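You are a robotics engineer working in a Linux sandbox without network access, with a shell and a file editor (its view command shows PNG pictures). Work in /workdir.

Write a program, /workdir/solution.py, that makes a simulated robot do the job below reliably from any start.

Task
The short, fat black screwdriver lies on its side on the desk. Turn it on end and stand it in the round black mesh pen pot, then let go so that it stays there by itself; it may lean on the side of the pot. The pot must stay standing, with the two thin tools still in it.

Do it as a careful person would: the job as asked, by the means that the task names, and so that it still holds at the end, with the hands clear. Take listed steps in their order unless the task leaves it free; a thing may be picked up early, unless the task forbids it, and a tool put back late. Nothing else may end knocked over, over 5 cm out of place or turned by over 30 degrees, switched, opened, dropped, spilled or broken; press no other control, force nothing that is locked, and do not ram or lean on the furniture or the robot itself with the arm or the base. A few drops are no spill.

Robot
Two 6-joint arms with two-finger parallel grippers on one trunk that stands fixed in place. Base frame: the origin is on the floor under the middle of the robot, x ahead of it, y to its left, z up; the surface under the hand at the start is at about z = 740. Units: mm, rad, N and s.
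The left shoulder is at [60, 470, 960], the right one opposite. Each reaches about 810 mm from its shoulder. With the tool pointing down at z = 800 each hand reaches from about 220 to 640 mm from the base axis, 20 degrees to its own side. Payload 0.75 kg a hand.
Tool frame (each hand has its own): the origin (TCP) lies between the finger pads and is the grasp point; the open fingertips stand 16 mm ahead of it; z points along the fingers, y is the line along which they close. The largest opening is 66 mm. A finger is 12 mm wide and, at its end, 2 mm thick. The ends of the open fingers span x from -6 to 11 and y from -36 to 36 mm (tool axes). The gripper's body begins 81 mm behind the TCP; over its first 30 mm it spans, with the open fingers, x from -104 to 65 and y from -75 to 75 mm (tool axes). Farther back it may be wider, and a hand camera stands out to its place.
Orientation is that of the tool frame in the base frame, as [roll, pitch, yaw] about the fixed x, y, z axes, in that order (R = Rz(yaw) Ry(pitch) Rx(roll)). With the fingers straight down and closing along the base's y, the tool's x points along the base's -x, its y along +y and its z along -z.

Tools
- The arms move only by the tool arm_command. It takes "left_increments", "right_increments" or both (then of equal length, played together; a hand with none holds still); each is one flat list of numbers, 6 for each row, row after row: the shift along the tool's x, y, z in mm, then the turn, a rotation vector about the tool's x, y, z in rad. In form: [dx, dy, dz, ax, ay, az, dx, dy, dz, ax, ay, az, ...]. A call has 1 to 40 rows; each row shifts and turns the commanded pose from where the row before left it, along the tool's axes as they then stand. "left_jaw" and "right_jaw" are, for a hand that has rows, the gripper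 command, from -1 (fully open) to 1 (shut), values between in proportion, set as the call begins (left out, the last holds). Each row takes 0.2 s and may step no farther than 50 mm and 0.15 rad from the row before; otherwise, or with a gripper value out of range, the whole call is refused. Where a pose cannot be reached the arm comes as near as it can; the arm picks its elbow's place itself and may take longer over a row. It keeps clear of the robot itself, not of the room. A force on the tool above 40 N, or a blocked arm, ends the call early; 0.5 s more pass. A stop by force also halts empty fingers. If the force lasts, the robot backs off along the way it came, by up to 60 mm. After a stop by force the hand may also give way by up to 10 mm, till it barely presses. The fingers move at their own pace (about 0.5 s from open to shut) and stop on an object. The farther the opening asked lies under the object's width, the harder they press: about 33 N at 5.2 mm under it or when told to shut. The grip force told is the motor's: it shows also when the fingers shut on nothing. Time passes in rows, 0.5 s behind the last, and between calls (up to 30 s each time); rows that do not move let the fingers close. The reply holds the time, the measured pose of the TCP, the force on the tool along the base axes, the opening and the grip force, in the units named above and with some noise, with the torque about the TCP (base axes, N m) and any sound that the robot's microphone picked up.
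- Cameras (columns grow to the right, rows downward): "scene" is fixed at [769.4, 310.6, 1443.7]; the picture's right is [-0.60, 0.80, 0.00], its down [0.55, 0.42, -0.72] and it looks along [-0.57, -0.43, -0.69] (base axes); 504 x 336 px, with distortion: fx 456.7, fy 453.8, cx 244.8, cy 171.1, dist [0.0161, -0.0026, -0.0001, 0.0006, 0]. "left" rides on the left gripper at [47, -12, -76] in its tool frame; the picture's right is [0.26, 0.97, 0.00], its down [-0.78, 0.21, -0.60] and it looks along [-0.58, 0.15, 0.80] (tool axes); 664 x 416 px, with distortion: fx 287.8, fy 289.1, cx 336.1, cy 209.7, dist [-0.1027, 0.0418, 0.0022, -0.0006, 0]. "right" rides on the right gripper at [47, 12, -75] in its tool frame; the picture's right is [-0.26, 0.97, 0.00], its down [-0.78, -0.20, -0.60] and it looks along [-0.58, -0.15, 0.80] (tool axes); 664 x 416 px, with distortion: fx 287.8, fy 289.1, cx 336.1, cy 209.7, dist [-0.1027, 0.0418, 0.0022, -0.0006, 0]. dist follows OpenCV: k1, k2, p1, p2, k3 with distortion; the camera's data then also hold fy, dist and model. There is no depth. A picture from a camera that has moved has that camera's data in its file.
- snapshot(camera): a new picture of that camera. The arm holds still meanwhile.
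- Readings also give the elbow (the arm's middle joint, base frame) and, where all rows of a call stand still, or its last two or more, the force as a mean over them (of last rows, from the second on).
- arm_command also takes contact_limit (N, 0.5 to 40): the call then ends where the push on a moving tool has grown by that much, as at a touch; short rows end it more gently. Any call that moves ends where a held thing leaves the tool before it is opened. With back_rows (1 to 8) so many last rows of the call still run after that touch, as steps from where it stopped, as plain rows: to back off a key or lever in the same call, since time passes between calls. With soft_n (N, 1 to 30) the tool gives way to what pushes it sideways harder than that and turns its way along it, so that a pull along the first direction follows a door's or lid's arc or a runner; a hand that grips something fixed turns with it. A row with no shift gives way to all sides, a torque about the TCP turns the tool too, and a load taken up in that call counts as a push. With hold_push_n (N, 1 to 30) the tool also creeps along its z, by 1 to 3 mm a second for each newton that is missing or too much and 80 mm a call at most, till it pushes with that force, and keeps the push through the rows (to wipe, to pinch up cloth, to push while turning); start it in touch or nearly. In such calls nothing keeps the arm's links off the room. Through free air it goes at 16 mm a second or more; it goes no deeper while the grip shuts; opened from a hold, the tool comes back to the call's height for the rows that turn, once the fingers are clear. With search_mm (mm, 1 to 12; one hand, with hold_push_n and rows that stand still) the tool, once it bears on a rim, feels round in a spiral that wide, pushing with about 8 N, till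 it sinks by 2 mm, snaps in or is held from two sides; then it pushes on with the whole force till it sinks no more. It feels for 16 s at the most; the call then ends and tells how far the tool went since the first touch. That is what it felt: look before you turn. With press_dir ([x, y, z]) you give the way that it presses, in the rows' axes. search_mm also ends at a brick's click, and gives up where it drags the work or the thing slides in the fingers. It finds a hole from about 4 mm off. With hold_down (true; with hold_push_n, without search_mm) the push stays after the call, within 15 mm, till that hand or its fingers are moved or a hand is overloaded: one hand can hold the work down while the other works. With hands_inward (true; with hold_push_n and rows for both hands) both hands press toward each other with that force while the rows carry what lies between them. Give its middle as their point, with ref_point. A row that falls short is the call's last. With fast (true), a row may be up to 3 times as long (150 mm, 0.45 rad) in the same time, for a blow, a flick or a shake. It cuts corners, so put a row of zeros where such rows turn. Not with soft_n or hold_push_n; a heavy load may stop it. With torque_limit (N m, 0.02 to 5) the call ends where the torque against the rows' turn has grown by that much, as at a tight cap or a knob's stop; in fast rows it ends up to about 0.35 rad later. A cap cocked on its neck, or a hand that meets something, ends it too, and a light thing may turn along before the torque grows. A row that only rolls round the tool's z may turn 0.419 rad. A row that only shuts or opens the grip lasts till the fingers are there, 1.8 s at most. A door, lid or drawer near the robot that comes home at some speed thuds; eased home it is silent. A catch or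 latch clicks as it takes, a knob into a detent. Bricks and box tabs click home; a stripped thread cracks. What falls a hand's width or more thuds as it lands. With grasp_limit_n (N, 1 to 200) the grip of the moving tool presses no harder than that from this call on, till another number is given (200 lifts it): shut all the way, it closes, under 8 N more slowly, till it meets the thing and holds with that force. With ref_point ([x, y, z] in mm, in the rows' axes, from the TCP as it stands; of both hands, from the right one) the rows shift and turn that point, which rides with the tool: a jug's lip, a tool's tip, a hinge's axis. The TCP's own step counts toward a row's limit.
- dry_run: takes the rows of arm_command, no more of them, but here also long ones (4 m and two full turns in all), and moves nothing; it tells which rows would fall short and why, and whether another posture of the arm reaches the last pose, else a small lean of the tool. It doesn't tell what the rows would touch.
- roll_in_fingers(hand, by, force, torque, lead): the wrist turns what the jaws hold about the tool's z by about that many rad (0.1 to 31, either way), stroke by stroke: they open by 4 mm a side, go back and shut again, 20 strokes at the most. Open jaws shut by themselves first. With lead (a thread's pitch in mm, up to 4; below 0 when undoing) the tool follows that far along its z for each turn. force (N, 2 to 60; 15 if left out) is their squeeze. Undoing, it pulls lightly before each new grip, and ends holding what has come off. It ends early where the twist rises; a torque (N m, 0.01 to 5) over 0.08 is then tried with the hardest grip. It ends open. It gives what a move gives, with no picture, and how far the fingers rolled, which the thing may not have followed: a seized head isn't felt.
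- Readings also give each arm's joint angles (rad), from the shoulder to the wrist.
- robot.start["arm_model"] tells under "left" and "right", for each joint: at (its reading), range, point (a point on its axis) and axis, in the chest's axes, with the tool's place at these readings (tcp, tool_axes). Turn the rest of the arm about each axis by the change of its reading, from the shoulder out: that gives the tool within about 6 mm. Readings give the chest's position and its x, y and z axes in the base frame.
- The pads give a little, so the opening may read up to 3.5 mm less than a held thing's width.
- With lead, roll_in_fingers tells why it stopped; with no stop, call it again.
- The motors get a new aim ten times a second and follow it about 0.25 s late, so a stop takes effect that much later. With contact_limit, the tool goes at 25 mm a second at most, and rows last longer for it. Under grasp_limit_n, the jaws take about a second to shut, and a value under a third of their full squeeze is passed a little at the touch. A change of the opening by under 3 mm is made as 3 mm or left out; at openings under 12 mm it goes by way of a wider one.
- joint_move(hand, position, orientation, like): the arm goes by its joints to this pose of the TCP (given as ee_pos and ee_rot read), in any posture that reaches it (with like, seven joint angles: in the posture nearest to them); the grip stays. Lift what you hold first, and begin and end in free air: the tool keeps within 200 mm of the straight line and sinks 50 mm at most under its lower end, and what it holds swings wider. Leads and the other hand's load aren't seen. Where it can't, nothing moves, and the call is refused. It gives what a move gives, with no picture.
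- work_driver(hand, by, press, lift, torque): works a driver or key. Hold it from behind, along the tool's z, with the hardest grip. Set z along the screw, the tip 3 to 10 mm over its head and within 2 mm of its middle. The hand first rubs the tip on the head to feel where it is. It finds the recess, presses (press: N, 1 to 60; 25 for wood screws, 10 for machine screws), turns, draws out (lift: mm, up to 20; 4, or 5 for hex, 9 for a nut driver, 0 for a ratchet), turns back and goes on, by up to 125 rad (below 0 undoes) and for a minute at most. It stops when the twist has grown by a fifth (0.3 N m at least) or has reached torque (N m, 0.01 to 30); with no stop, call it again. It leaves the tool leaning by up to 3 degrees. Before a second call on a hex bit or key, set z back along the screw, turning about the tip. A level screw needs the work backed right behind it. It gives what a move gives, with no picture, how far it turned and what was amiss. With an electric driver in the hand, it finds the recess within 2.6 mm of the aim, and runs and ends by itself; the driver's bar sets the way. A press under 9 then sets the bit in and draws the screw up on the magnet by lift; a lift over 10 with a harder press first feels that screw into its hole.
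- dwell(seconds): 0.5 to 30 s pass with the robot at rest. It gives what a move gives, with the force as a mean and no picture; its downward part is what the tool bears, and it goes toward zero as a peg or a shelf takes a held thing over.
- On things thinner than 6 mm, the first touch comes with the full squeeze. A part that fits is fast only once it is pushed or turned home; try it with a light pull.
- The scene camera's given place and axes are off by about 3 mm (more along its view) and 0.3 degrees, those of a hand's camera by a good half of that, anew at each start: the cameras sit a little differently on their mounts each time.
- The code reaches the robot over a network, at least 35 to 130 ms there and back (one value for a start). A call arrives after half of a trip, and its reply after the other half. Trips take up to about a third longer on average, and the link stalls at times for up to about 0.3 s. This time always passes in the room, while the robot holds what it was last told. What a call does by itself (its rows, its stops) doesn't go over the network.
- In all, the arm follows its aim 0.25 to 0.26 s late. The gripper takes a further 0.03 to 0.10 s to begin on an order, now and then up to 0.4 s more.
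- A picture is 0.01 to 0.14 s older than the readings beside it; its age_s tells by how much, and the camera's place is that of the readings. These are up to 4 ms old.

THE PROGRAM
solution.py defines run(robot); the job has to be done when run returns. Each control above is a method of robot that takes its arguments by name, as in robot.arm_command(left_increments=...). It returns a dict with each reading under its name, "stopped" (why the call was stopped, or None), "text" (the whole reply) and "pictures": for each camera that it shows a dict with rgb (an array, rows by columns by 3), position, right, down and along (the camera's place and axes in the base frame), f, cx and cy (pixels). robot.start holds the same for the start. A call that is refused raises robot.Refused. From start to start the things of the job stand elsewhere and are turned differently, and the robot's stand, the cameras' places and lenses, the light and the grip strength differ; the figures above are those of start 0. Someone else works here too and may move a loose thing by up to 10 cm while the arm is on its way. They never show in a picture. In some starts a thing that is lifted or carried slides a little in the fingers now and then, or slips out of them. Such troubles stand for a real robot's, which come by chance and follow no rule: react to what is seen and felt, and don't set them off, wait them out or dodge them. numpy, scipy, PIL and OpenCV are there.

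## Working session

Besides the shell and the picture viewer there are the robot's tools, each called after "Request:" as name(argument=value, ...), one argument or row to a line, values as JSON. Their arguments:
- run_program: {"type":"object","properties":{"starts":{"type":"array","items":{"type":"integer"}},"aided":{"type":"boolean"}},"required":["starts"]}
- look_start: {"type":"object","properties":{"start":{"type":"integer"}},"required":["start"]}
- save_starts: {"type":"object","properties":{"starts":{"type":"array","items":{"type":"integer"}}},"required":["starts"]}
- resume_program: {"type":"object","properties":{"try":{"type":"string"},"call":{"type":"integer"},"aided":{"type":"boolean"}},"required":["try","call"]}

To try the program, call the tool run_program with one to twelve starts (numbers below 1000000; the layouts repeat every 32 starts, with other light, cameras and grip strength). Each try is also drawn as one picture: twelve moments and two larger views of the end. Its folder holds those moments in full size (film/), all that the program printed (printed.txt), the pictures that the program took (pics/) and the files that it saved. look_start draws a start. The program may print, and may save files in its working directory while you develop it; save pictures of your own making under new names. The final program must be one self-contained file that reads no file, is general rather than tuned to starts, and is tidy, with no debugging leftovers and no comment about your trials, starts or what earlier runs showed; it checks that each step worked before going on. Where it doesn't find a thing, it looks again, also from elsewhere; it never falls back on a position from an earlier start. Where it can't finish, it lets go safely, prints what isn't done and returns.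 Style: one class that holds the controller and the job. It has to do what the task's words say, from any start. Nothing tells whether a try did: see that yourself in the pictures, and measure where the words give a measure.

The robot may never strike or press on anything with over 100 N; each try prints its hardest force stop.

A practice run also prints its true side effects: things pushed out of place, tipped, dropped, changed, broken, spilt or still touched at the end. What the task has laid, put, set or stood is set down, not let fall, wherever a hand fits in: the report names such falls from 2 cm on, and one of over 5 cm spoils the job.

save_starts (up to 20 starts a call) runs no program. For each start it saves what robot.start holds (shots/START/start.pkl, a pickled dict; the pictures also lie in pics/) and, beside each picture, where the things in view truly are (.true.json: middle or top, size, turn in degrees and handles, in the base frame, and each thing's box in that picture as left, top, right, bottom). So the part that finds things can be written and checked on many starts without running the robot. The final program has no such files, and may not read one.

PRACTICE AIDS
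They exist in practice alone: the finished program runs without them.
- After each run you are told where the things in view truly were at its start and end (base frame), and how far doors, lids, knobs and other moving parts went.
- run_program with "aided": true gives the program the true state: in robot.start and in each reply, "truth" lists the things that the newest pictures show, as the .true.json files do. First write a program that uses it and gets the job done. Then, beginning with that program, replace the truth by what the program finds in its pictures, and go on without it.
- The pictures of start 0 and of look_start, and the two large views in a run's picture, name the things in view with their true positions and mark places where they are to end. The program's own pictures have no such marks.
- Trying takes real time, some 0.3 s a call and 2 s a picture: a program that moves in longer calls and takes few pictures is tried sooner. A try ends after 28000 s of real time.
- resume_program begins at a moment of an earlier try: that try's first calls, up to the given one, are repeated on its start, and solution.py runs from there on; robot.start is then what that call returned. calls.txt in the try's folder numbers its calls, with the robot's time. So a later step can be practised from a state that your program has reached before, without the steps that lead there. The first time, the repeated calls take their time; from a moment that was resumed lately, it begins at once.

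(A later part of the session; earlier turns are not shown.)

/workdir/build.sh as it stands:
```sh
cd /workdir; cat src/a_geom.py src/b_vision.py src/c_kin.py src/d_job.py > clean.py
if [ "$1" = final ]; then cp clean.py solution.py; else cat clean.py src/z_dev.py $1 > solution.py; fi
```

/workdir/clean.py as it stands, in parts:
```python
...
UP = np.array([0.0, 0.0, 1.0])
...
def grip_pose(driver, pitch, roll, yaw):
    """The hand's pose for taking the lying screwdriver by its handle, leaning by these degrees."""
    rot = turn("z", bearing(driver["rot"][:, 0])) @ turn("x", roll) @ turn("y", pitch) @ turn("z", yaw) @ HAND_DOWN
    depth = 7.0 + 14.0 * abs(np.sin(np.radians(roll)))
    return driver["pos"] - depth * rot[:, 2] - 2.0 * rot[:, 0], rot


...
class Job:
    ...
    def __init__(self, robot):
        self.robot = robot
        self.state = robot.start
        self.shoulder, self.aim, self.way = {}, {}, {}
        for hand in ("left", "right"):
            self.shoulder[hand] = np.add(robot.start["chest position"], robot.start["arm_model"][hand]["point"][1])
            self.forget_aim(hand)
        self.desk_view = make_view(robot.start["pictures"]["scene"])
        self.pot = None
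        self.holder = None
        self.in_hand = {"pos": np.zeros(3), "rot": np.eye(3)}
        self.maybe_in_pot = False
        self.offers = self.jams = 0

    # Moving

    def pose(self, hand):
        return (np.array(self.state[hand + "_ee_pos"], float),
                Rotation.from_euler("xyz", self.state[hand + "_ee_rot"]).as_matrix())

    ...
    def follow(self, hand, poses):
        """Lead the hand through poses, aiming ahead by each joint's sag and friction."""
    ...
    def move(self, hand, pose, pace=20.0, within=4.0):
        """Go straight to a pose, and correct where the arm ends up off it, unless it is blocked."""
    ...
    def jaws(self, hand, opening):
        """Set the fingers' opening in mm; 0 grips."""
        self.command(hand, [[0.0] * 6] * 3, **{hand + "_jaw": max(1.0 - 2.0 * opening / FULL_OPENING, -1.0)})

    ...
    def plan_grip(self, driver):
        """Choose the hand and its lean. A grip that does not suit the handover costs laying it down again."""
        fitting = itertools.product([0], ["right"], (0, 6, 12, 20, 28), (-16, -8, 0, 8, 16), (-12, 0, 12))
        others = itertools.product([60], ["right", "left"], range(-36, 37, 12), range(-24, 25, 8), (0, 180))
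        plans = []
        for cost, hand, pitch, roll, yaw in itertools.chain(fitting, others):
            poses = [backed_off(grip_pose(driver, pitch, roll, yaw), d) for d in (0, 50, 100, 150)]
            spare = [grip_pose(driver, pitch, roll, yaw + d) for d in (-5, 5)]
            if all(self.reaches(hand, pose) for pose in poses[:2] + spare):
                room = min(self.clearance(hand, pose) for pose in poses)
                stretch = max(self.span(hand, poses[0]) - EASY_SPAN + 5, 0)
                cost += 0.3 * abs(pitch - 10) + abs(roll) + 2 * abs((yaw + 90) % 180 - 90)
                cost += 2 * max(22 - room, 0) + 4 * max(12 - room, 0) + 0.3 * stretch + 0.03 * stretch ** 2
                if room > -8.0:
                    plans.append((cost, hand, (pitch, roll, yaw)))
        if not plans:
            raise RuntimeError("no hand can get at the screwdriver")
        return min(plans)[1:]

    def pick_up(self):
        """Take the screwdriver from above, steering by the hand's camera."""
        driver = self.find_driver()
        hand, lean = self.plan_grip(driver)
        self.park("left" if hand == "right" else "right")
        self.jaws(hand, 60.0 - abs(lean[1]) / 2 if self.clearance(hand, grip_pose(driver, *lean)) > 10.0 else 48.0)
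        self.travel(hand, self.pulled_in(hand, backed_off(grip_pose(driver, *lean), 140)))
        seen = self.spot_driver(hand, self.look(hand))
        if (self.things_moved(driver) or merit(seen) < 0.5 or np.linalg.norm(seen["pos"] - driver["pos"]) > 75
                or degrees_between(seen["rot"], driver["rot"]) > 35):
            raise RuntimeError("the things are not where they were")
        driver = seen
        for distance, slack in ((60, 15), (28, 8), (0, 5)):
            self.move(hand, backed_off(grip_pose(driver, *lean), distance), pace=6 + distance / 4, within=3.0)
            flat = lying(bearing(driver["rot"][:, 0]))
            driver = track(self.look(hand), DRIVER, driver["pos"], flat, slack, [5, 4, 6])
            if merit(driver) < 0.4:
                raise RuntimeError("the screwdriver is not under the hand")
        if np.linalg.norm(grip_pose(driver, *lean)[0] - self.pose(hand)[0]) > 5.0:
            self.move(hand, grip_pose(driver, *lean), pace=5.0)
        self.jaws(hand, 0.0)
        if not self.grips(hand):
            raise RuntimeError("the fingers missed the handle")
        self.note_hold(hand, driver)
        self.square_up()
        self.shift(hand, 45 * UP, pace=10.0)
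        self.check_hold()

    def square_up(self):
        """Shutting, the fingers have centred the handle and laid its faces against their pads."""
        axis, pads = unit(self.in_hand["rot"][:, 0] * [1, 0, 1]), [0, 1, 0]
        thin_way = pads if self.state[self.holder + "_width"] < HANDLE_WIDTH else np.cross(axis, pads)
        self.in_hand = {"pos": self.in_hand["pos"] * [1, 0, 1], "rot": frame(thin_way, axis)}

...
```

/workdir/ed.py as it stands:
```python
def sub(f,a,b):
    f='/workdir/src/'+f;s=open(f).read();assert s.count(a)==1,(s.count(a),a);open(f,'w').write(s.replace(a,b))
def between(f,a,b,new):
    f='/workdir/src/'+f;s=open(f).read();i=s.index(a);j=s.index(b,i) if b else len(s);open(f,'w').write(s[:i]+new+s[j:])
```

```bash
cd /workdir && python3 - <<'E'
from ed import *
D='d_job.py'
sub(D,'((60, 15), (28, 8), (0, 5))','((60, 15), (28, 8), (8, 5))')
sub(D,'''        if np.linalg.norm(grip_pose(driver, *lean)[0] - self.pose(hand)[0]) > 5.0:
            self.move(hand, grip_pose(driver, *lean), pace=5.0)
''','''        self.jaws(hand, 47.0)
        self.reach_down(hand, grip_pose(driver, *lean))
''')
sub(D,'''> 10.0 else 48.0)''','''> 10.0 else 47.0)''')
sub(D,'''    def square_up(self):''','''    def reach_down(self, hand, pose):
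        """Go down to a grip. Fingertips that bear on the desk cannot shut, so they are eased off it."""
        in_free_air = self.state[hand + "_wrist_force"][2]
        self.move(hand, pose, pace=4.0, within=7.0)
        pos, rot = self.pose(hand)
        short = pos[2] - pose[0][2]
        if short > 1.0 and self.state[hand + "_wrist_force"][2] > in_free_air + 4.0:
            self.follow(hand, [(pos + short * UP, rot)])

    def square_up(self):''')
sub(D,'''        self.offers = self.jams = 0
''','''        self.offers = self.jams = 0
        self.grips_tried = []
''')
sub(D,'''                if room > -8.0:''','''                cost += 10 * max(self.grips_tried.count((hand, roll, yaw)) - 1, 0)
                if room > -8.0:''')
sub(D,'''        hand, lean = self.plan_grip(driver)
''','''        hand, lean = self.plan_grip(driver)
        self.grips_tried.append((hand, *lean[1:]))
''')
sub(D,'''        """Choose the hand and its lean. A grip that does not suit the handover costs laying it down again."""''',
'''        """Choose the hand and its lean.

        A grip that does not suit the handover costs laying it down again; one that keeps failing gives way to others.
        """''')
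E
sh build.sh; awk 'length>120{print FILENAME":"FNR": "length}' clean.py
```

```text
(no output)
```

Request:
run_program(
  starts=[1033,73,105,35,43],
  aided=true,
)

```text
start 1033: the program ran to its end; ended at 225 s after 187 calls; force stops 0; side effects: none; picture: runs/023_start1033/film.png
truly, at the start (base frame, mm): stubby screwdriver middle [341.0, -209.0, 756.0], turned -9.0 degrees; pen pot middle [430.0, 100.0, 789.0], turned 90.0 degrees; fibreglass brush middle [419.0, 109.0, 803.0], turned 90.0 degrees; pin vice middle [441.0, 92.0, 803.0], turned 90.0 degrees; axle punch middle [622.0, 104.0, 746.0], turned 117.0 degrees; brass wheel gauge middle [629.0, 42.0, 745.0], turned 78.0 degrees; black tool tray middle [650.0, 74.0, 749.0], turned 95.0 degrees; tweezer arm middle [672.0, 73.0, 747.0], turned to 0.0 degrees (shut 0.0, open 5.0); jeweller's screwdriver middle [626.0, -83.0, 746.0], turned 93.0 degrees; steel tweezers middle [677.0, 76.0, 747.0], turned 99.0 degrees; jeweller's screwdriver middle [650.0, -69.0, 746.0], turned 97.0 degrees
truly, at the end (base frame, mm): stubby screwdriver middle [428.0, 108.0, 792.0], turned -44.0 degrees; pen pot middle [427.0, 106.0, 789.0], turned 88.0 degrees; fibreglass brush middle [407.0, 119.0, 805.0], turned 77.0 degrees; pin vice middle [437.0, 95.0, 803.0], turned 77.0 degrees; lid middle [590.0, -400.0, 813.0], turned 90.0 degrees; glue bottle cap middle [560.0, -500.0, 820.0], turned 90.0 degrees; spray bottle middle [390.0, 675.0, 875.0], turned -180.0 degrees; tin of grey paint middle [590.0, -400.0, 775.0], turned 90.0 degrees; glue bottle middle [560.0, -500.0, 783.0], turned 90.0 degrees
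truly, parts that move: tweezer arm turns from 0 (shut) to 5 (open) degrees: 0 at the start, 0 to 0 on the way, 0 at the end; right catch of the spares tub turns from 0 (shut) to 90 (open) degrees: -0 at the start, -0 to -0 on the way, -0 at the end
PLAN ('right', (12, 0, 0))
Setback: the screwdriver is not under the hand
PLAN ('right', (12, 0, 0))
Setback: the left hand does not see the offered handle
Setback: the left hand does not see the offered handle
PLAN ('right', (12, -8, 0))
Setback: the left hand does not see the offered handle
Setback: the left hand does not see the offered handle
PLAN ('right', (12, -8, 0))
GAP 28.5 [429.0, 98.0, 822.0]
GAP -0.5 [431.0, 102.0, 792.0]
BLOB 0.93
Done: the screwdriver stands in the pot.

start 73: the program ran to its end; ended at 89 s after 73 calls; force stops 0; side effects: none; picture: runs/023_start73/film.png
truly, at the start (base frame, mm): stubby screwdriver middle [341.0, -209.0, 756.0], turned -9.0 degrees; pen pot middle [430.0, 100.0, 789.0], turned 90.0 degrees; fibreglass brush middle [419.0, 109.0, 803.0], turned 90.0 degrees; pin vice middle [441.0, 92.0, 803.0], turned 90.0 degrees
truly, at the end (base frame, mm): stubby screwdriver middle [424.0, 104.0, 792.0], turned -158.0 degrees; pen pot middle [426.0, 105.0, 789.0], turned 88.0 degrees; fibreglass brush middle [410.0, 114.0, 804.0], turned 77.0 degrees; pin vice middle [444.0, 95.0, 804.0], turned 78.0 degrees; spray bottle trigger middle [426.0, 675.0, 965.0], turned to -0.0 degrees (shut 0.0, open 20.0); lid middle [590.0, -400.0, 813.0], turned 90.0 degrees; glue bottle cap middle [560.0, -500.0, 820.0], turned 90.0 degrees; spray bottle middle [390.0, 675.0, 875.0], turned -180.0 degrees; tin of grey paint middle [590.0, -400.0, 775.0],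 turned 90.0 degrees; glue bottle middle [560.0, -500.0, 783.0], turned 90.0 degrees; degreaser bottle cap middle [420.0, -700.0, 872.0], turned 102.0 degrees
truly, parts that move: spray bottle trigger turns from 0 (shut) to 20 (open) degrees: -0 at the start, -0 to -0 on the way, -0 at the end; right catch of the spares tub turns from 0 (shut) to 90 (open) degrees: -0 at the start, -0 to -0 on the way, -0 at the end; tweezer arm turns from 0 (shut) to 5 (open) degrees: 0 at the start, 0 to 0 on the way, 0 at the end
PLAN ('right', (12, 0, 0))
GAP 30.3 [427.0, 100.0, 824.0]
GAP -1.8 [427.0, 100.0, 792.0]
BLOB 0.99
Done: the screwdriver stands in the pot.

start 105: the program ran to its end; ended at 194 s after 159 calls; force stops 3, the hardest at 40 N; side effects: none; picture: runs/023_start105/film.png
truly, at the start (base frame, mm): stubby screwdriver middle [341.0, -209.0, 756.0], turned -9.0 degrees; pen pot middle [430.0, 100.0, 789.0], turned 90.0 degrees; fibreglass brush middle [419.0, 109.0, 803.0], turned 90.0 degrees; pin vice middle [441.0, 92.0, 803.0], turned 90.0 degrees; lid middle [590.0, -400.0, 813.0], turned 90.0 degrees; axle punch middle [622.0, 104.0, 746.0], turned 117.0 degrees; tin of grey paint middle [590.0, -400.0, 775.0], turned 90.0 degrees; glue bottle cap middle [560.0, -500.0, 820.0], turned 90.0 degrees; brass wheel gauge middle [629.0, 42.0, 745.0], turned 78.0 degrees; jeweller's screwdriver middle [626.0, -83.0, 746.0], turned 93.0 degrees; black tool tray middle [650.0, 74.0, 749.0], turned 95.0 degrees
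truly, at the end (base frame, mm): stubby screwdriver middle [425.0, 108.0, 792.0], turned -140.0 degrees; pen pot middle [428.0, 106.0, 789.0], turned 92.0 degrees; fibreglass brush middle [408.0, 115.0, 805.0], turned 112.0 degrees; pin vice middle [445.0, 99.0, 803.0], turned 63.0 degrees; lid middle [590.0, -400.0, 813.0], turned 90.0 degrees; glue bottle cap middle [560.0, -500.0, 820.0], turned 90.0 degrees; spray bottle middle [390.0, 675.0, 875.0], turned -180.0 degrees; tin of grey paint middle [590.0, -400.0, 775.0], turned 90.0 degrees; glue bottle middle [560.0, -500.0, 783.0], turned 90.0 degrees
truly, parts that move: spray bottle trigger turns from 0 (shut) to 20 (open) degrees: -0 at the start, -0 to -0 on the way, -0 at the end; right catch of the spares tub turns from 0 (shut) to 90 (open) degrees: -0 at the start, -0 to -0 on the way, -0 at the end; left catch of the spares tub turns from 0 (shut) to 90 (open) degrees: -0 at the start, -0 to -0 on the way, -0 at the end; tweezer arm turns from 0 (shut) to 5 (open) degrees: 0 at the start, 0 to 0 on the way, 0 at the end
PLAN ('right', (12, 0, 0))
Setback: the left hand does not see the offered handle
Setback: the left arm stopped in row 3 (left hand): the force on the tool passed its limit at 40 N (the readin
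PLAN ('right', (12, 0, 0))
GAP 28.9 [427.0, 102.0, 823.0]
GAP -1.0 [427.0, 102.0, 792.0]
BLOB 1.00
Done: the screwdriver stands in the pot.

start 35: the program ran to its end; ended at 149 s after 118 calls; force stops 0; side effects: none; picture: runs/023_start35/film.png
truly, at the start (base frame, mm): stubby screwdriver middle [425.0, -15.0, 756.0], turned 169.0 degrees; pen pot middle [430.0, 100.0, 789.0], turned 90.0 degrees; fibreglass brush middle [419.0, 109.0, 803.0], turned 90.0 degrees; pin vice middle [441.0, 92.0, 803.0], turned 90.0 degrees; jeweller's screwdriver middle [626.0, -83.0, 746.0], turned 93.0 degrees; axle punch middle [622.0, 104.0, 746.0], turned 117.0 degrees
truly, at the end (base frame, mm): stubby screwdriver middle [423.0, 114.0, 792.0], turned -157.0 degrees; pen pot middle [427.0, 114.0, 789.0], turned 85.0 degrees; fibreglass brush middle [410.0, 125.0, 804.0], turned 80.0 degrees; pin vice middle [441.0, 101.0, 804.0], turned 85.0 degrees; lid middle [590.0, -400.0, 813.0], turned 90.0 degrees; glue bottle cap middle [560.0, -500.0, 820.0], turned 90.0 degrees; tin of grey paint middle [590.0, -400.0, 775.0], turned 90.0 degrees; glue bottle middle [560.0, -500.0, 783.0], turned 90.0 degrees
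truly, parts that move: tweezer arm turns from 0 (shut) to 5 (open) degrees: 0 at the start, 0 to 0 on the way, 0 at the end; right catch of the spares tub turns from 0 (shut) to 90 (open) degrees: -0 at the start, -0 to -0 on the way, -0 at the end; left catch of the spares tub turns from 0 (shut) to 90 (open) degrees: -0 at the start, -0 to -0 on the way, -0 at the end
PLAN ('right', (0, -16, 0))
Setback: the screwdriver is not under the hand
PLAN ('right', (0, -24, 180))
PLAN ('right', (12, 0, 0))
GAP 27.7 [427.0, 104.0, 822.0]
GAP -1.7 [427.0, 108.0, 792.0]
BLOB 1.00
Done: the screwdriver stands in the pot.

start 43: the program ran to its end; ended at 96 s after 78 calls; force stops 0; side effects: none; picture: runs/023_start43/film.png
truly, at the start (base frame, mm): stubby screwdriver middle [487.0, 49.0, 756.0], turned 164.0 degrees; pen pot middle [430.0, 150.0, 789.0], turned 90.0 degrees; pin vice middle [441.0, 142.0, 803.0], turned 90.0 degrees; fibreglass brush middle [419.0, 158.0, 803.0], turned 90.0 degrees; jeweller's screwdriver middle [626.0, -34.0, 746.0], turned 93.0 degrees; jeweller's screwdriver middle [650.0, -20.0, 746.0], turned 97.0 degrees; brass wheel gauge middle [629.0, 92.0, 745.0], turned 78.0 degrees; jeweller's screwdriver middle [678.0, -35.0, 746.0], turned 91.0 degrees; axle punch middle [622.0, 154.0, 746.0], turned 117.0 degrees; black tool tray middle [650.0, 124.0, 749.0], turned 95.0 degrees; lid middle [590.0, -350.0, 813.0], turned 90.0 degrees; jeweller's screwdriver middle [701.0, -12.0, 746.0], turned 98.0 degrees
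truly, at the end (base frame, mm): stubby screwdriver middle [420.0, 151.0, 792.0], turned -138.0 degrees; pen pot middle [426.0, 151.0, 789.0], turned 90.0 degrees; fibreglass brush middle [406.0, 163.0, 805.0], turned 74.0 degrees; pin vice middle [440.0, 143.0, 803.0], turned 83.0 degrees; glue bottle cap middle [560.0, -450.0, 820.0], turned 90.0 degrees; lid middle [590.0, -350.0, 813.0], turned 90.0 degrees; degreaser bottle cap middle [420.0, -650.0, 872.0], turned 102.0 degrees; glue bottle middle [560.0, -450.0, 783.0], turned 90.0 degrees; tin of grey paint middle [590.0, -350.0, 775.0], turned 90.0 degrees; bottle of degreaser middle [420.0, -650.0, 808.0], turned 102.0 degrees
truly, parts that move: spray bottle trigger turns from 0 (shut) to 20 (open) degrees: -0 at the start, -0 to -0 on the way, -0 at the end; tweezer arm turns from 0 (shut) to 5 (open) degrees: 0 at the start, 0 to 0 on the way, 0 at the end; right catch of the spares tub turns from 0 (shut) to 90 (open) degrees: -0 at the start, -0 to -0 on the way, -0 at the end
PLAN ('right', (12, -24, 0))
GAP 29.3 [427.0, 149.0, 823.0]
GAP -2.2 [425.0, 149.0, 792.0]
BLOB 0.97
Done: the screwdriver stands in the pot.
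```

```bash
cd /workdir && for d in runs/023_*; do s=${d##*start}; echo == $s; ./lg 23 $s | grep -A4 "jaws right 47" | grep -v TRUE | cut -c1-120; done
```

```text
== 1033
 jaws right 47.0 47.0 0.1
 move r t28.2 2 [309.4 -125.2 747.6] err [-1.2 -1.2 2.3] 0.1 F [-11.8 -15.9 10.3] w 47.8
 reach_down r t29.0 1 [308.7 -125.2 747.8] err [-0.7 0 -2.1] 0.6 F [-2.7 -2.8 -5.6] w 47.0
 jaws right 0.0 30.4 23.6
 hold right [1.1 1.7 9.9] [-76.6 -0.6 -13.4]
--
 jaws right 47.0 46.9 0.1
 move r t91.2 2 [378.8 -87.6 746] err [0.1 0.1 0.4] 0.3 F [-13.2 -14.3 5.0] w 46.7
 jaws right 0.0 30.2 23.4
 hold right [1.5 0 9.1] [-76.1 -0.5 -13.9]
 move r t94.2 5 [377.5 -89.2 782.9] err [-1.2 -1.9 -8] 0.8 F [-1.1 -1.8 -9.3] w 30.2
--
 jaws right 47.0 47.0 0.0
 move r t153.7 2 [380.2 -85.7 747.5] err [1.2 1.1 1.9] 0.4 F [2.0 0.5 5.0] w 47.0
 jaws right 0.0 30.2 23.8
 hold right [1 -0.9 9.9] [-75.5 -0.3 -14.5]
 move r t156.7 5 [376.1 -89.1 784.1] err [-3.6 -3.3 -7.5] 1.5 F [-2.1 -1.5 -9.2] w 30.2
== 105
 jaws right 47.0 47.0 0.1
 move r t16.8 2 [323.7 -214.6 751.6] err [-0.2 -2.3 4.2] 0.4 F [-15.7 -15.4 18.1] w 48.0
 reach_down r t17.6 1 [323.8 -214.2 751.6] err [0.1 0.4 -4.2] 0.3 F [-1.7 -1.8 -6.0] w 47.0
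 jaws right 0.0 34.6 32.9
 hold right [1 1.3 11.6] [-81.8 -0.3 -8.2]
--
 jaws right 47.0 47.4 0.1
 move r t116.7 2 [371.6 -87.7 743.7] err [1.1 0.7 1.5] 0.3 F [-4.0 -3.8 4.6] w 47.0
 jaws right 0.0 33.0 33.6
 hold right [0.4 -1.7 8] [-76.3 0.3 -13.7]
 move r t119.7 5 [369.3 -88.6 781.7] err [-2.2 -2.1 -6.8] 1.0 F [4.0 3.8 -9.2] w 33.0
== 35
 jaws right 47.0 48.0 0.0
 move r t34.7 2 [488.7 11.3 761.9] err [-1.2 0.6 1.6] 0.2 F [-22.3 -21.2 5.5] w 48.1
 jaws right 0.0 34.4 21.0
 hold right [1.6 -2.2 13.6] [83.6 -2.8 5.8]
 move r t37.7 5 [474.2 -2.5 794.3] err [-2.4 -1.6 -12.8] 1.1 F [19.8 19.8 -8.6] w 34.4
--
 jaws right 47.0 47.4 0.1
 move r t70.0 2 [361.1 -128.1 755.7] err [-1.2 -0.8 -0.4] 0.3 F [-11.4 -13.4 8.5] w 47.9
 jaws right 0.0 33.0 21.0
 hold right [2.4 -1.4 6.4] [-85.5 0.4 -4.5]
 move r t73.0 5 [360.5 -129.1 794.2] err [-1.1 -0.7 -6.2] 1.0 F [-2.4 -2.2 -10.7] w 32.9
== 43
 jaws right 47.0 47.9 0.1
 move r t18.1 2 [500.6 37.7 762.8] err [-0.7 -0.9 2] 0.3 F [-18.7 -22.5 6.3] w 47.9
 jaws right 0.0 34.6 33.4
 hold right [2.3 0.8 13.7] [-82.2 2.4 -7.4]
 move r t21.2 6 [479.9 13.9 793.8] err [-2.2 -2.9 -13.2] 1.0 F [19.3 23.0 -7.2] w 34.6
== 73
 jaws right 47.0 47.0 0.0
 move r t17.0 2 [321.4 -209.1 751.5] err [0.2 -0.6 1] 0.1 F [-8.5 -10.6 8.0] w 47.2
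 jaws right 0.0 34.2 33.3
 hold right [2 -0.7 7.1] [-81.5 0.2 -8.5]
 move r t20.1 5 [319.4 -208.9 792.5] err [-1.8 -1 -3.1] 0.8 F [-0.8 -0.4 -9.1] w 34.2
```

```bash
cd /workdir && ls && ./lg 23 1033 | grep -n -i -E "hand_over|offer|see" | head -60; echo ------; ./lg 23 105 | head -120
```

```text
build.sh
clean.py
common.py
crops.py
d_job_lanes.bak
e1.py
e2.py
e3.py
e4.py
e5.py
e6.py
ed.py
exp2.py
exp3.py
exp4.py
exp_base.py
fing.py
ins
l.txt
lg
m.png
mont.py
pics
prof.py
runs
shots
solution.py
src
start0
summ.py
summ.txt
t.py
t1.py
t2.py
t20.py
t21.py
t22.py
t23.py
t24.py
t25.py
t26.py
t27.py
t28.py
t29.py
t3.py
t4.py
t5.py
t6.py
t7.py
t8.py
t9.py
v1_final.py
vis.py
x_probe.py
x_swing.py
z.py
59: #17 track hand_over left[13] drv [395 -75.9 945.7] az -75 el -62 m 0.37 s 0.89 d [15.5 -15.3 50.6]
60:Setback: the left hand does not see the offered handle
69: #19 track hand_over left[15] drv [433 -89.2 913.7] az -72 el -61 m 0.37 s 0.91 d [52.7 -29 11.9]
70:Setback: the left hand does not see the offered handle
126: #30 track hand_over left[26] drv [399.3 -74.2 947.9] az -75 el -63 m 0.38 s 0.85 d [18.6 -14.5 49]
127:Setback: the left hand does not see the offered handle
136: #32 track hand_over left[28] drv [402.9 -75.5 939.4] az -72 el -60 m 0.35 s 0.88 d [23.7 -15.5 41.6]
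137:Setback: the left hand does not see the offered handle
194: #43 track hand_over left[39] drv [422.6 -78.5 927.5] az -80 el -65 m 0.66 s 0.85 d [44 -17.2 31.3]
198: #44 track hand_over left[40] drv [422.3 -79.7 925.7] az -84 el -65 m 0.80 s 1.00 d [-0.3 -1.2 -1.8]
201: #45 track hand_over left[41] drv [421.6 -80.5 925.6] az -83 el -65 m 0.75 s 1.00 d [-0.7 -0.8 -0.2]
204: #46 track hand_over left[42] drv [421.3 -80.2 926.5] az -82 el -65 m 0.87 s 1.00 d [-0.3 0.3 0.9]
207: #47 track hand_over left[43] drv [420.7 -80.5 926.3] az -82 el -65 m 0.69 s 1.00 d [-0.6 -0.3 -0.2]
------
 [0] TRUE drv [320.7 -205.9 756] tilt 0 pot [430 100] 0
 #0 search spot_pot scene[0] pot [430.2 97.9 838.5] az -138 el 89 m 0.85 s 1.00 
 #1 search spot_driver scene[0] drv [322.1 -209 755.5] az -10 el -6 m 1.00 s 1.00 
PLAN ('right' (12 0 0))
 travel l t3.9 10 [290.1 329.9 1030.8] err [0.1 0.9 0.8] 0.3 F [11.1 -8.5 5.6] w 65.9
 jaws right 60.0 60.2 0.0
 travel r t7.6 8 [334.3 -211.3 902.6] err [0.4 -0.2 -0.6] 0.4 F [1.8 1.9 6.8] w 60.2
 [1] TRUE drv [320.7 -205.9 756] tilt 0 pot [430 100] 0
 #2 search spot_driver right[1] drv [336.5 -241.8 738.4] az -4 el -2 m 1.00 s 1.00 
 [2] TRUE drv [320.7 -205.9 756] tilt 0 pot [430 100] 0
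 #3 search spot_pot scene[2] pot [430.2 97.8 838.5] az -139 el 89 m 0.84 s 1.00 
 #4 search spot_driver scene[2] drv [322 -209 755.5] az -10 el -6 m 1.00 s 1.00 
 move r t11.0 5 [342.8 -240.3 806.2] err [-0.8 2 0.8] 0.2 F [2.3 2.5 5.2] w 60.2
 [3] TRUE drv [320.7 -205.9 756] tilt 0 pot [430 100] 0
 #5 track pick_up right[3] drv [320.3 -224.5 738.7] az -2 el -5 m 1.00 s 1.00 d [-16.2 17.3 0.3]
 move r t12.6 4 [326.1 -226.1 773] err [0.7 -1.4 -0.4] 0.3 F [3.3 0.9 5.5] w 60.2
 [4] TRUE drv [320.7 -205.9 756] tilt 0 pot [430 100] 0
 #6 track pick_up right[4] drv [320.3 -215.6 740.3] az -2 el -4 m 1.00 s 1.00 d [0 8.9 1.6]
 move r t14.2 3 [322.6 -216.7 754.1] err [-1.6 -1 -0.7] 0.4 F [-8.0 -7.8 5.5] w 60.2
 [5] TRUE drv [320.7 -205.9 756] tilt 0 pot [430 100] 0
 #7 track pick_up right[5] drv [320.5 -212.2 741] az -1 el -4 m 1.00 s 1.00 d [0.3 3.4 0.7]
 jaws right 47.0 47.0 0.1
 move r t16.8 2 [323.7 -214.6 751.6] err [-0.2 -2.3 4.2] 0.4 F [-15.7 -15.4 18.1] w 48.0
 reach_down r t17.6 1 [323.8 -214.2 751.6] err [0.1 0.4 -4.2] 0.3 F [-1.7 -1.8 -6.0] w 47.0
 jaws right 0.0 34.6 32.9
 hold right [1 1.3 11.6] [-81.8 -0.3 -8.2]
 move r t20.6 5 [322.7 -213 793.6] err [-1.2 0.5 -3.5] 0.6 F [-2.1 -1.2 -11.3] w 34.6
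 [6] TRUE drv [317.7 -204.7 799] tilt 2 pot [430 100] 0
 #8 track check_hold right[6] drv [319.8 -213.3 783.4] az 2 el -4 m 1.00 s 0.78 d [0.6 -0.3 0.9]
 hold right [0.6 -0.3 10.6] [-81.4 2.6 -8.2]
 travel r t24.4 13 [385.7 -70 793.9] err [2.1 -0.6 0.3] 0.4 F [-13.4 -19.2 0.6] w 34.6
 travel r t28.0 15 [383.4 -69.2 840.9] err [-0.2 0.2 -2.4] 0.3 F [13.6 7.6 -10.9] w 34.6
 [7] TRUE drv [422.7 -78.9 865.2] tilt 60 pot [430 100] 0
 #9 track check_hold right[7] drv [381.4 -60.1 838.7] az -70 el -60 m 0.91 s 0.76 d [1.6 -0.3 1.2]
 hold right [0.6 -0.3 10.6] [-81.4 2.6 -8.2]
 jaws left 54.0 54.1 0.1
 travel l t33.0 15 [311.9 -3.5 962.9] err [-4.8 -1.8 -6.2] 0.9 F [-5.8 15.7 0.0] w 54.1
 move l t34.0 1 [317.2 -2.5 964.2] err [0.5 -0.8 -4.9] 0.5 F [0.9 -3.3 -7.8] w 54.1
 [8] TRUE drv [423.7 -78.9 865.2] tilt 60 pot [430 100] 0
 #10 track hand_over left[8] drv [424 -79.9 868.2] az -77 el -66 m 0.82 s 0.85 d [44.1 -19.9 30.5]
 move l t35.7 5 [384.2 -57.8 948.2] err [0.7 1 5.6] 0.5 F [-12.3 21.5 -4.6] w 54.1
 move l t36.6 1 [383.5 -58.9 944.1] err [0 -0.1 1.5] 0.4 F [-9.0 17.1 -1.0] w 54.1
 [9] TRUE drv [423.7 -79.1 866.2] tilt 60 pot [430 100] 0
 #11 track hand_over left[9] drv [423.7 -79.9 866] az -82 el -67 m 0.75 s 1.00 d [-0.3 0 -2.2]
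 move l t38.0 3 [408.5 -63.6 915.2] err [-1 -0.7 -1.1] 0.2 F [-15.9 25.1 -4.0] w 54.1
 [10] TRUE drv [423.7 -79.1 866.2] tilt 60 pot [430 100] 0
 #12 track hand_over left[10] drv [421.7 -79.8 868] az -90 el -69 m 0.75 s 1.00 d [-2 0 2]
 move l t39.0 1 [423 -62.5 914.2] err [1.3 -0.8 -0.4] 0.2 F [-16.9 26.4 -3.5] w 54.1
 [11] TRUE drv [423.7 -79.9 866.2] tilt 60 pot [430 100] 0
 #13 track hand_over left[11] drv [422.1 -80 867.6] az -90 el -68 m 0.91 s 1.00 d [0.4 -0.1 -0.4]
 move l t40.8 5 [420.7 -71.5 883.4] err [-1.4 1 -2.7] 0.8 F [-16.0 26.1 -0.4] w 54.1
 move l t41.8 1 [421.8 -74.1 882.4] err [-0.3 -1.6 -3.7] 0.5 F [12.2 -18.9 -0.3] w 54.1
 move l t42.6 1 [422.7 -70.7 880.1] err [0.6 1.8 -6] 0.5 F [20.9 -31.9 -0.4] w 54.1
 [12] TRUE drv [423.7 -79.9 867.2] tilt 60 pot [430 100] 0
 #14 track hand_over left[12] drv [420.6 -79.6 868.3] az -93 el -68 m 0.55 s 1.00 d [-1.5 0.4 0.7]
Setback: the left hand does not see the offered handle
 move l t46.5 7 [395.9 -35 939.5] err [1.1 -2 2.8] 0.5 F [15.8 -24.6 1.9] w 54.1
 travel l t50.4 16 [286.3 329.8 1034] err [-3.7 0.8 4] 2.0 F [11.8 -8.5 2.8] w 54.1
 travel r t52.1 3 [385 -69.5 843.1] err [1.4 -0.1 -0.2] 0.3 F [-12.9 -7.0 5.0] w 34.6
 [13] TRUE drv [424.7 -78.9 867.2] tilt 60 pot [430 100] 0
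 #15 track check_hold right[13] drv [382.9 -60.2 841] az -70 el -61 m 0.90 s 0.77 d [1.5 -0.1 1.1]
 hold right [0.6 -0.3 10.6] [-81.4 2.6 -8.2]
 jaws left 54.0 54.1 0.0
 travel l t57.1 15 [316.4 -4.1 966.6] err [-1.1 -1.3 -4.9] 1.1 F [-4.9 8.9 0.5] w 54.1
 [14] TRUE drv [424.7 -77.9 867.2] tilt 60 pot [430 100] 0
 #16 track hand_over left[14] drv [425.5 -78.9 869.9] az -75 el -66 m 0.81 s 0.86 d [44 -19.1 30]
 move l t59.0 5 [384.6 -57 943.3] err [0.4 2.1 -1.2] 0.4 F [-12.2 21.8 -4.4] w 54.1
 [15] TRUE drv [424.7 -77.9 867.2] tilt 60 pot [430 100] 0
 #17 track hand_over left[15] drv [424.7 -78.5 868.3] az -79 el -68 m 0.77 s 1.00 d [-0.8 0.4 -1.7]
 move l t60.3 3 [410.2 -62.2 918.2] err [0.6 0.5 -0.7] 0.2 F [-16.7 25.4 -4.8] w 54.1
 [16] TRUE drv [424.7 -77.9 867.2] tilt 60 pot [430 100] 0
 #18 track hand_over left[16] drv [422.3 -78.4 869.1] az -88 el -70 m 0.79 s 1.00 d [-2.4 0.1 0.8]
 move l t61.5 1 [421.9 -62.2 916] err [0.1 -0.8 -0.1] 0.1 F [-18.8 27.9 -4.7] w 54.1
 [17] TRUE drv [424.7 -77.9 867.2] tilt 61 pot [430 100] 0
 #19 track hand_over left[17] drv [423 -78.3 868.3] az -88 el -69 m 0.93 s 1.00 d [0.7 0.1 -0.8]
 move l t63.5 6 [421.5 -71 883.8] err [-1.3 0.2 -3.2] 0.8 F [-12.2 18.7 0.4] w 54.1
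 move l t64.3 1 [423.3 -71.9 878.4] err [0.5 -0.7 -8.6] 0.3 F [20.7 -32.9 0.1] w 54.1
 move l t65.3 2 [423.2 -70.1 886.1] err [0.4 1.1 -0.9] 0.3 F [-0.7 3.3 -8.9] w 54.1
 [18] TRUE drv [423.9 -77.6 866.9] tilt 61 pot [430 100] 0
 #20 track hand_over left[18] drv [422 -78.1 868.1] az -88 el -69 m 0.69 s 1.00 d [-1 0.2 -0.2]
 EXTRA 66.9 {'stopped in row 3 (left hand)': 'the force on the tool passed its limit at 40 N (the readings are from after the stop); the commanded pose is now the measured one'}
Setback: the left arm stopped in row 3 (left hand): the force on the tool passed its limit at 40 N (the readings are from after the stop); the commanded pose is now the measured one
 jaws left 44.0 43.8 0.0
 EXTRA 71.0 {'stopped in row 4 (left hand)': 'the force on the tool passed its limit at 40 N (the readings are from after the stop); the commanded pose is now the measured one'}
 move l t71.0 7 [414.3 -62.2 892.9] err [22 -31.6 -50] 0.5 F [-15.9 24.8 -2.6] w 43.8
 EXTRA 72.3 {'stopped in row 4 (left hand)': 'the force on the tool passed its limit at 40 N (the readings are from after the stop); the commanded pose is now the measured one'}
 move l t72.3 6 [406.6 -54.6 896.9] err [14.3 -24 -46] 0.9 F [-15.9 24.5 -2.8] w 43.8
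 move l t73.9 5 [391.9 -30.9 927.3] err [-0.4 -0.3 -15.6] 1.3 F [15.6 -24.6 0.5] w 43.8
 travel l t77.8 16 [289.5 331.1 1034.7] err [-0.5 2.1 4.7] 1.9 F [11.9 -7.1 3.6] w 43.8
 travel r t81.1 11 [372.5 -84.6 800.4] err [1 -1.7 -0.2] 0.5 F [14.1 13.2 -7.1] w 34.2
 move r t82.3 3 [370.8 -83.2 781.1] err [-0.7 -0.3 3.5] 0.4 F [-8.5 -10.0 4.7] w 34.2
 [19] TRUE drv [377.5 -77.5 793.9] tilt 10 pot [430 100] 0
 lower r t83.3 1 [371.2 -82.4 778.3] err [0.4 0.8 1.2] 0.3 F [-5.1 -7.2 3.9] w 34.2
 lower r t84.1 1 [372.4 -81.5 775.2] err [1.6 1.7 0.9] 0.7 F [1.0 -0.1 5.1] w 34.2
 lower r t84.9 1 [370 -83.9 770.8] err [-0.8 -0.7 -0.4] 0.4 F [-3.0 -3.7 2.6] w 34.2
 lower r t85.7 1 [370.5 -84.2 766.3] err [-0.3 -1 -0.5] 0.4 F [0.4 -0.5 4.4] w 34.2
 lower r t86.6 1 [370.1 -82.9 761.6] err [-0.7 0.3 -0.7] 0.2 F [-0.7 -1.8 3.8] w 34.2
 lower r t87.4 1 [371.3 -82.7 758.8] err [0.5 0.5 1.2] 0.2 F [-0.2 -0.8 3.6] w 34.2
 lower r t88.2 1 [371.3 -82.8 754] err [0.5 0.4 -0.8] 0.2 F [0.6 -0.5 5.4] w 34.2
 lower r t89.1 1 [371 -82.9 750.8] err [0.2 0.3 0.8] 0.3 F [3.5 2.7 4.1] w 34.2
 lower r t90.0 1 [370.1 -84.1 749.7] err [-0.9 -1.2 -2.1] 0.4 F [7.3 6.8 -1.8] w 34.2
 [20] TRUE drv [378.3 -79.5 761.9] tilt 10 pot [430 100] 0
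 jaws right 60.0 60.2 0.2
 move r t94.1 9 [368.2 -84.7 817.4] err [-1.5 -0.5 -2] 0.4 F [-1.6 -2.0 -9.3] w 60.2
 [21] TRUE drv [377.3 -83.5 756] tilt 0 pot [430 100] 0
 #21 search spot_pot scene[21] pot [430.2 97.8 838.5] az -139 el 89 m 0.84 s 1.00 
 #22 search spot_driver scene[21] drv [592 267.2 755.5] az 24 el -6 m 0.62 s 1.00 
 travel r t99.2 14 [288.8 -331.6 1033.9] err [-1.2 -2.6 3.9] 1.6 F [0.1 2.4 -8.8] w 60.2
 [22] TRUE drv [377.3 -83.5 756] tilt 0 pot [430 100] 0
 #23 search spot_pot scene[22] pot [430.2 97.8 838.5] az -137 el 89 m 0.85 s 1.00 
 #24 search spot_driver scene[22] drv [377.8 -86.4 755.5] az -77 el -6 m 0.95 s 1.00 
PLAN ('right' (12 0 0))
 jaws right 60.0 60.2 0.1
 travel r t105.5 13 [375.6 -95.7 895.1] err [-4.8 2.3 -8.1] 1.2 F [-11.2 -12.8 -0.1] w 60.2
 move r t106.3 1 [379.8 -97 899.9] err [-0.6 1 -3.3] 0.4 F [-0.1 1.2 -9.2] w 60.2
 [23] TRUE drv [377.3 -83.5 756] tilt 0 pot [430 100] 0
 #25 search spot_driver right[23] drv [389.2 -110.9 733.1] az -71 el -1 m 0.99 s 1.00 
 [24] TRUE drv [377.3 -83.5 756] tilt 0 pot [430 100] 0
 #26 search spot_pot scene[24] pot [430.1 97.8 838.5] az -141 el 89 m 0.84 s 1.00 
 #27 search spot_driver scene[24] drv [378 -86.4 755.5] az -78 el -6 m 0.99 s 1.00 
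```

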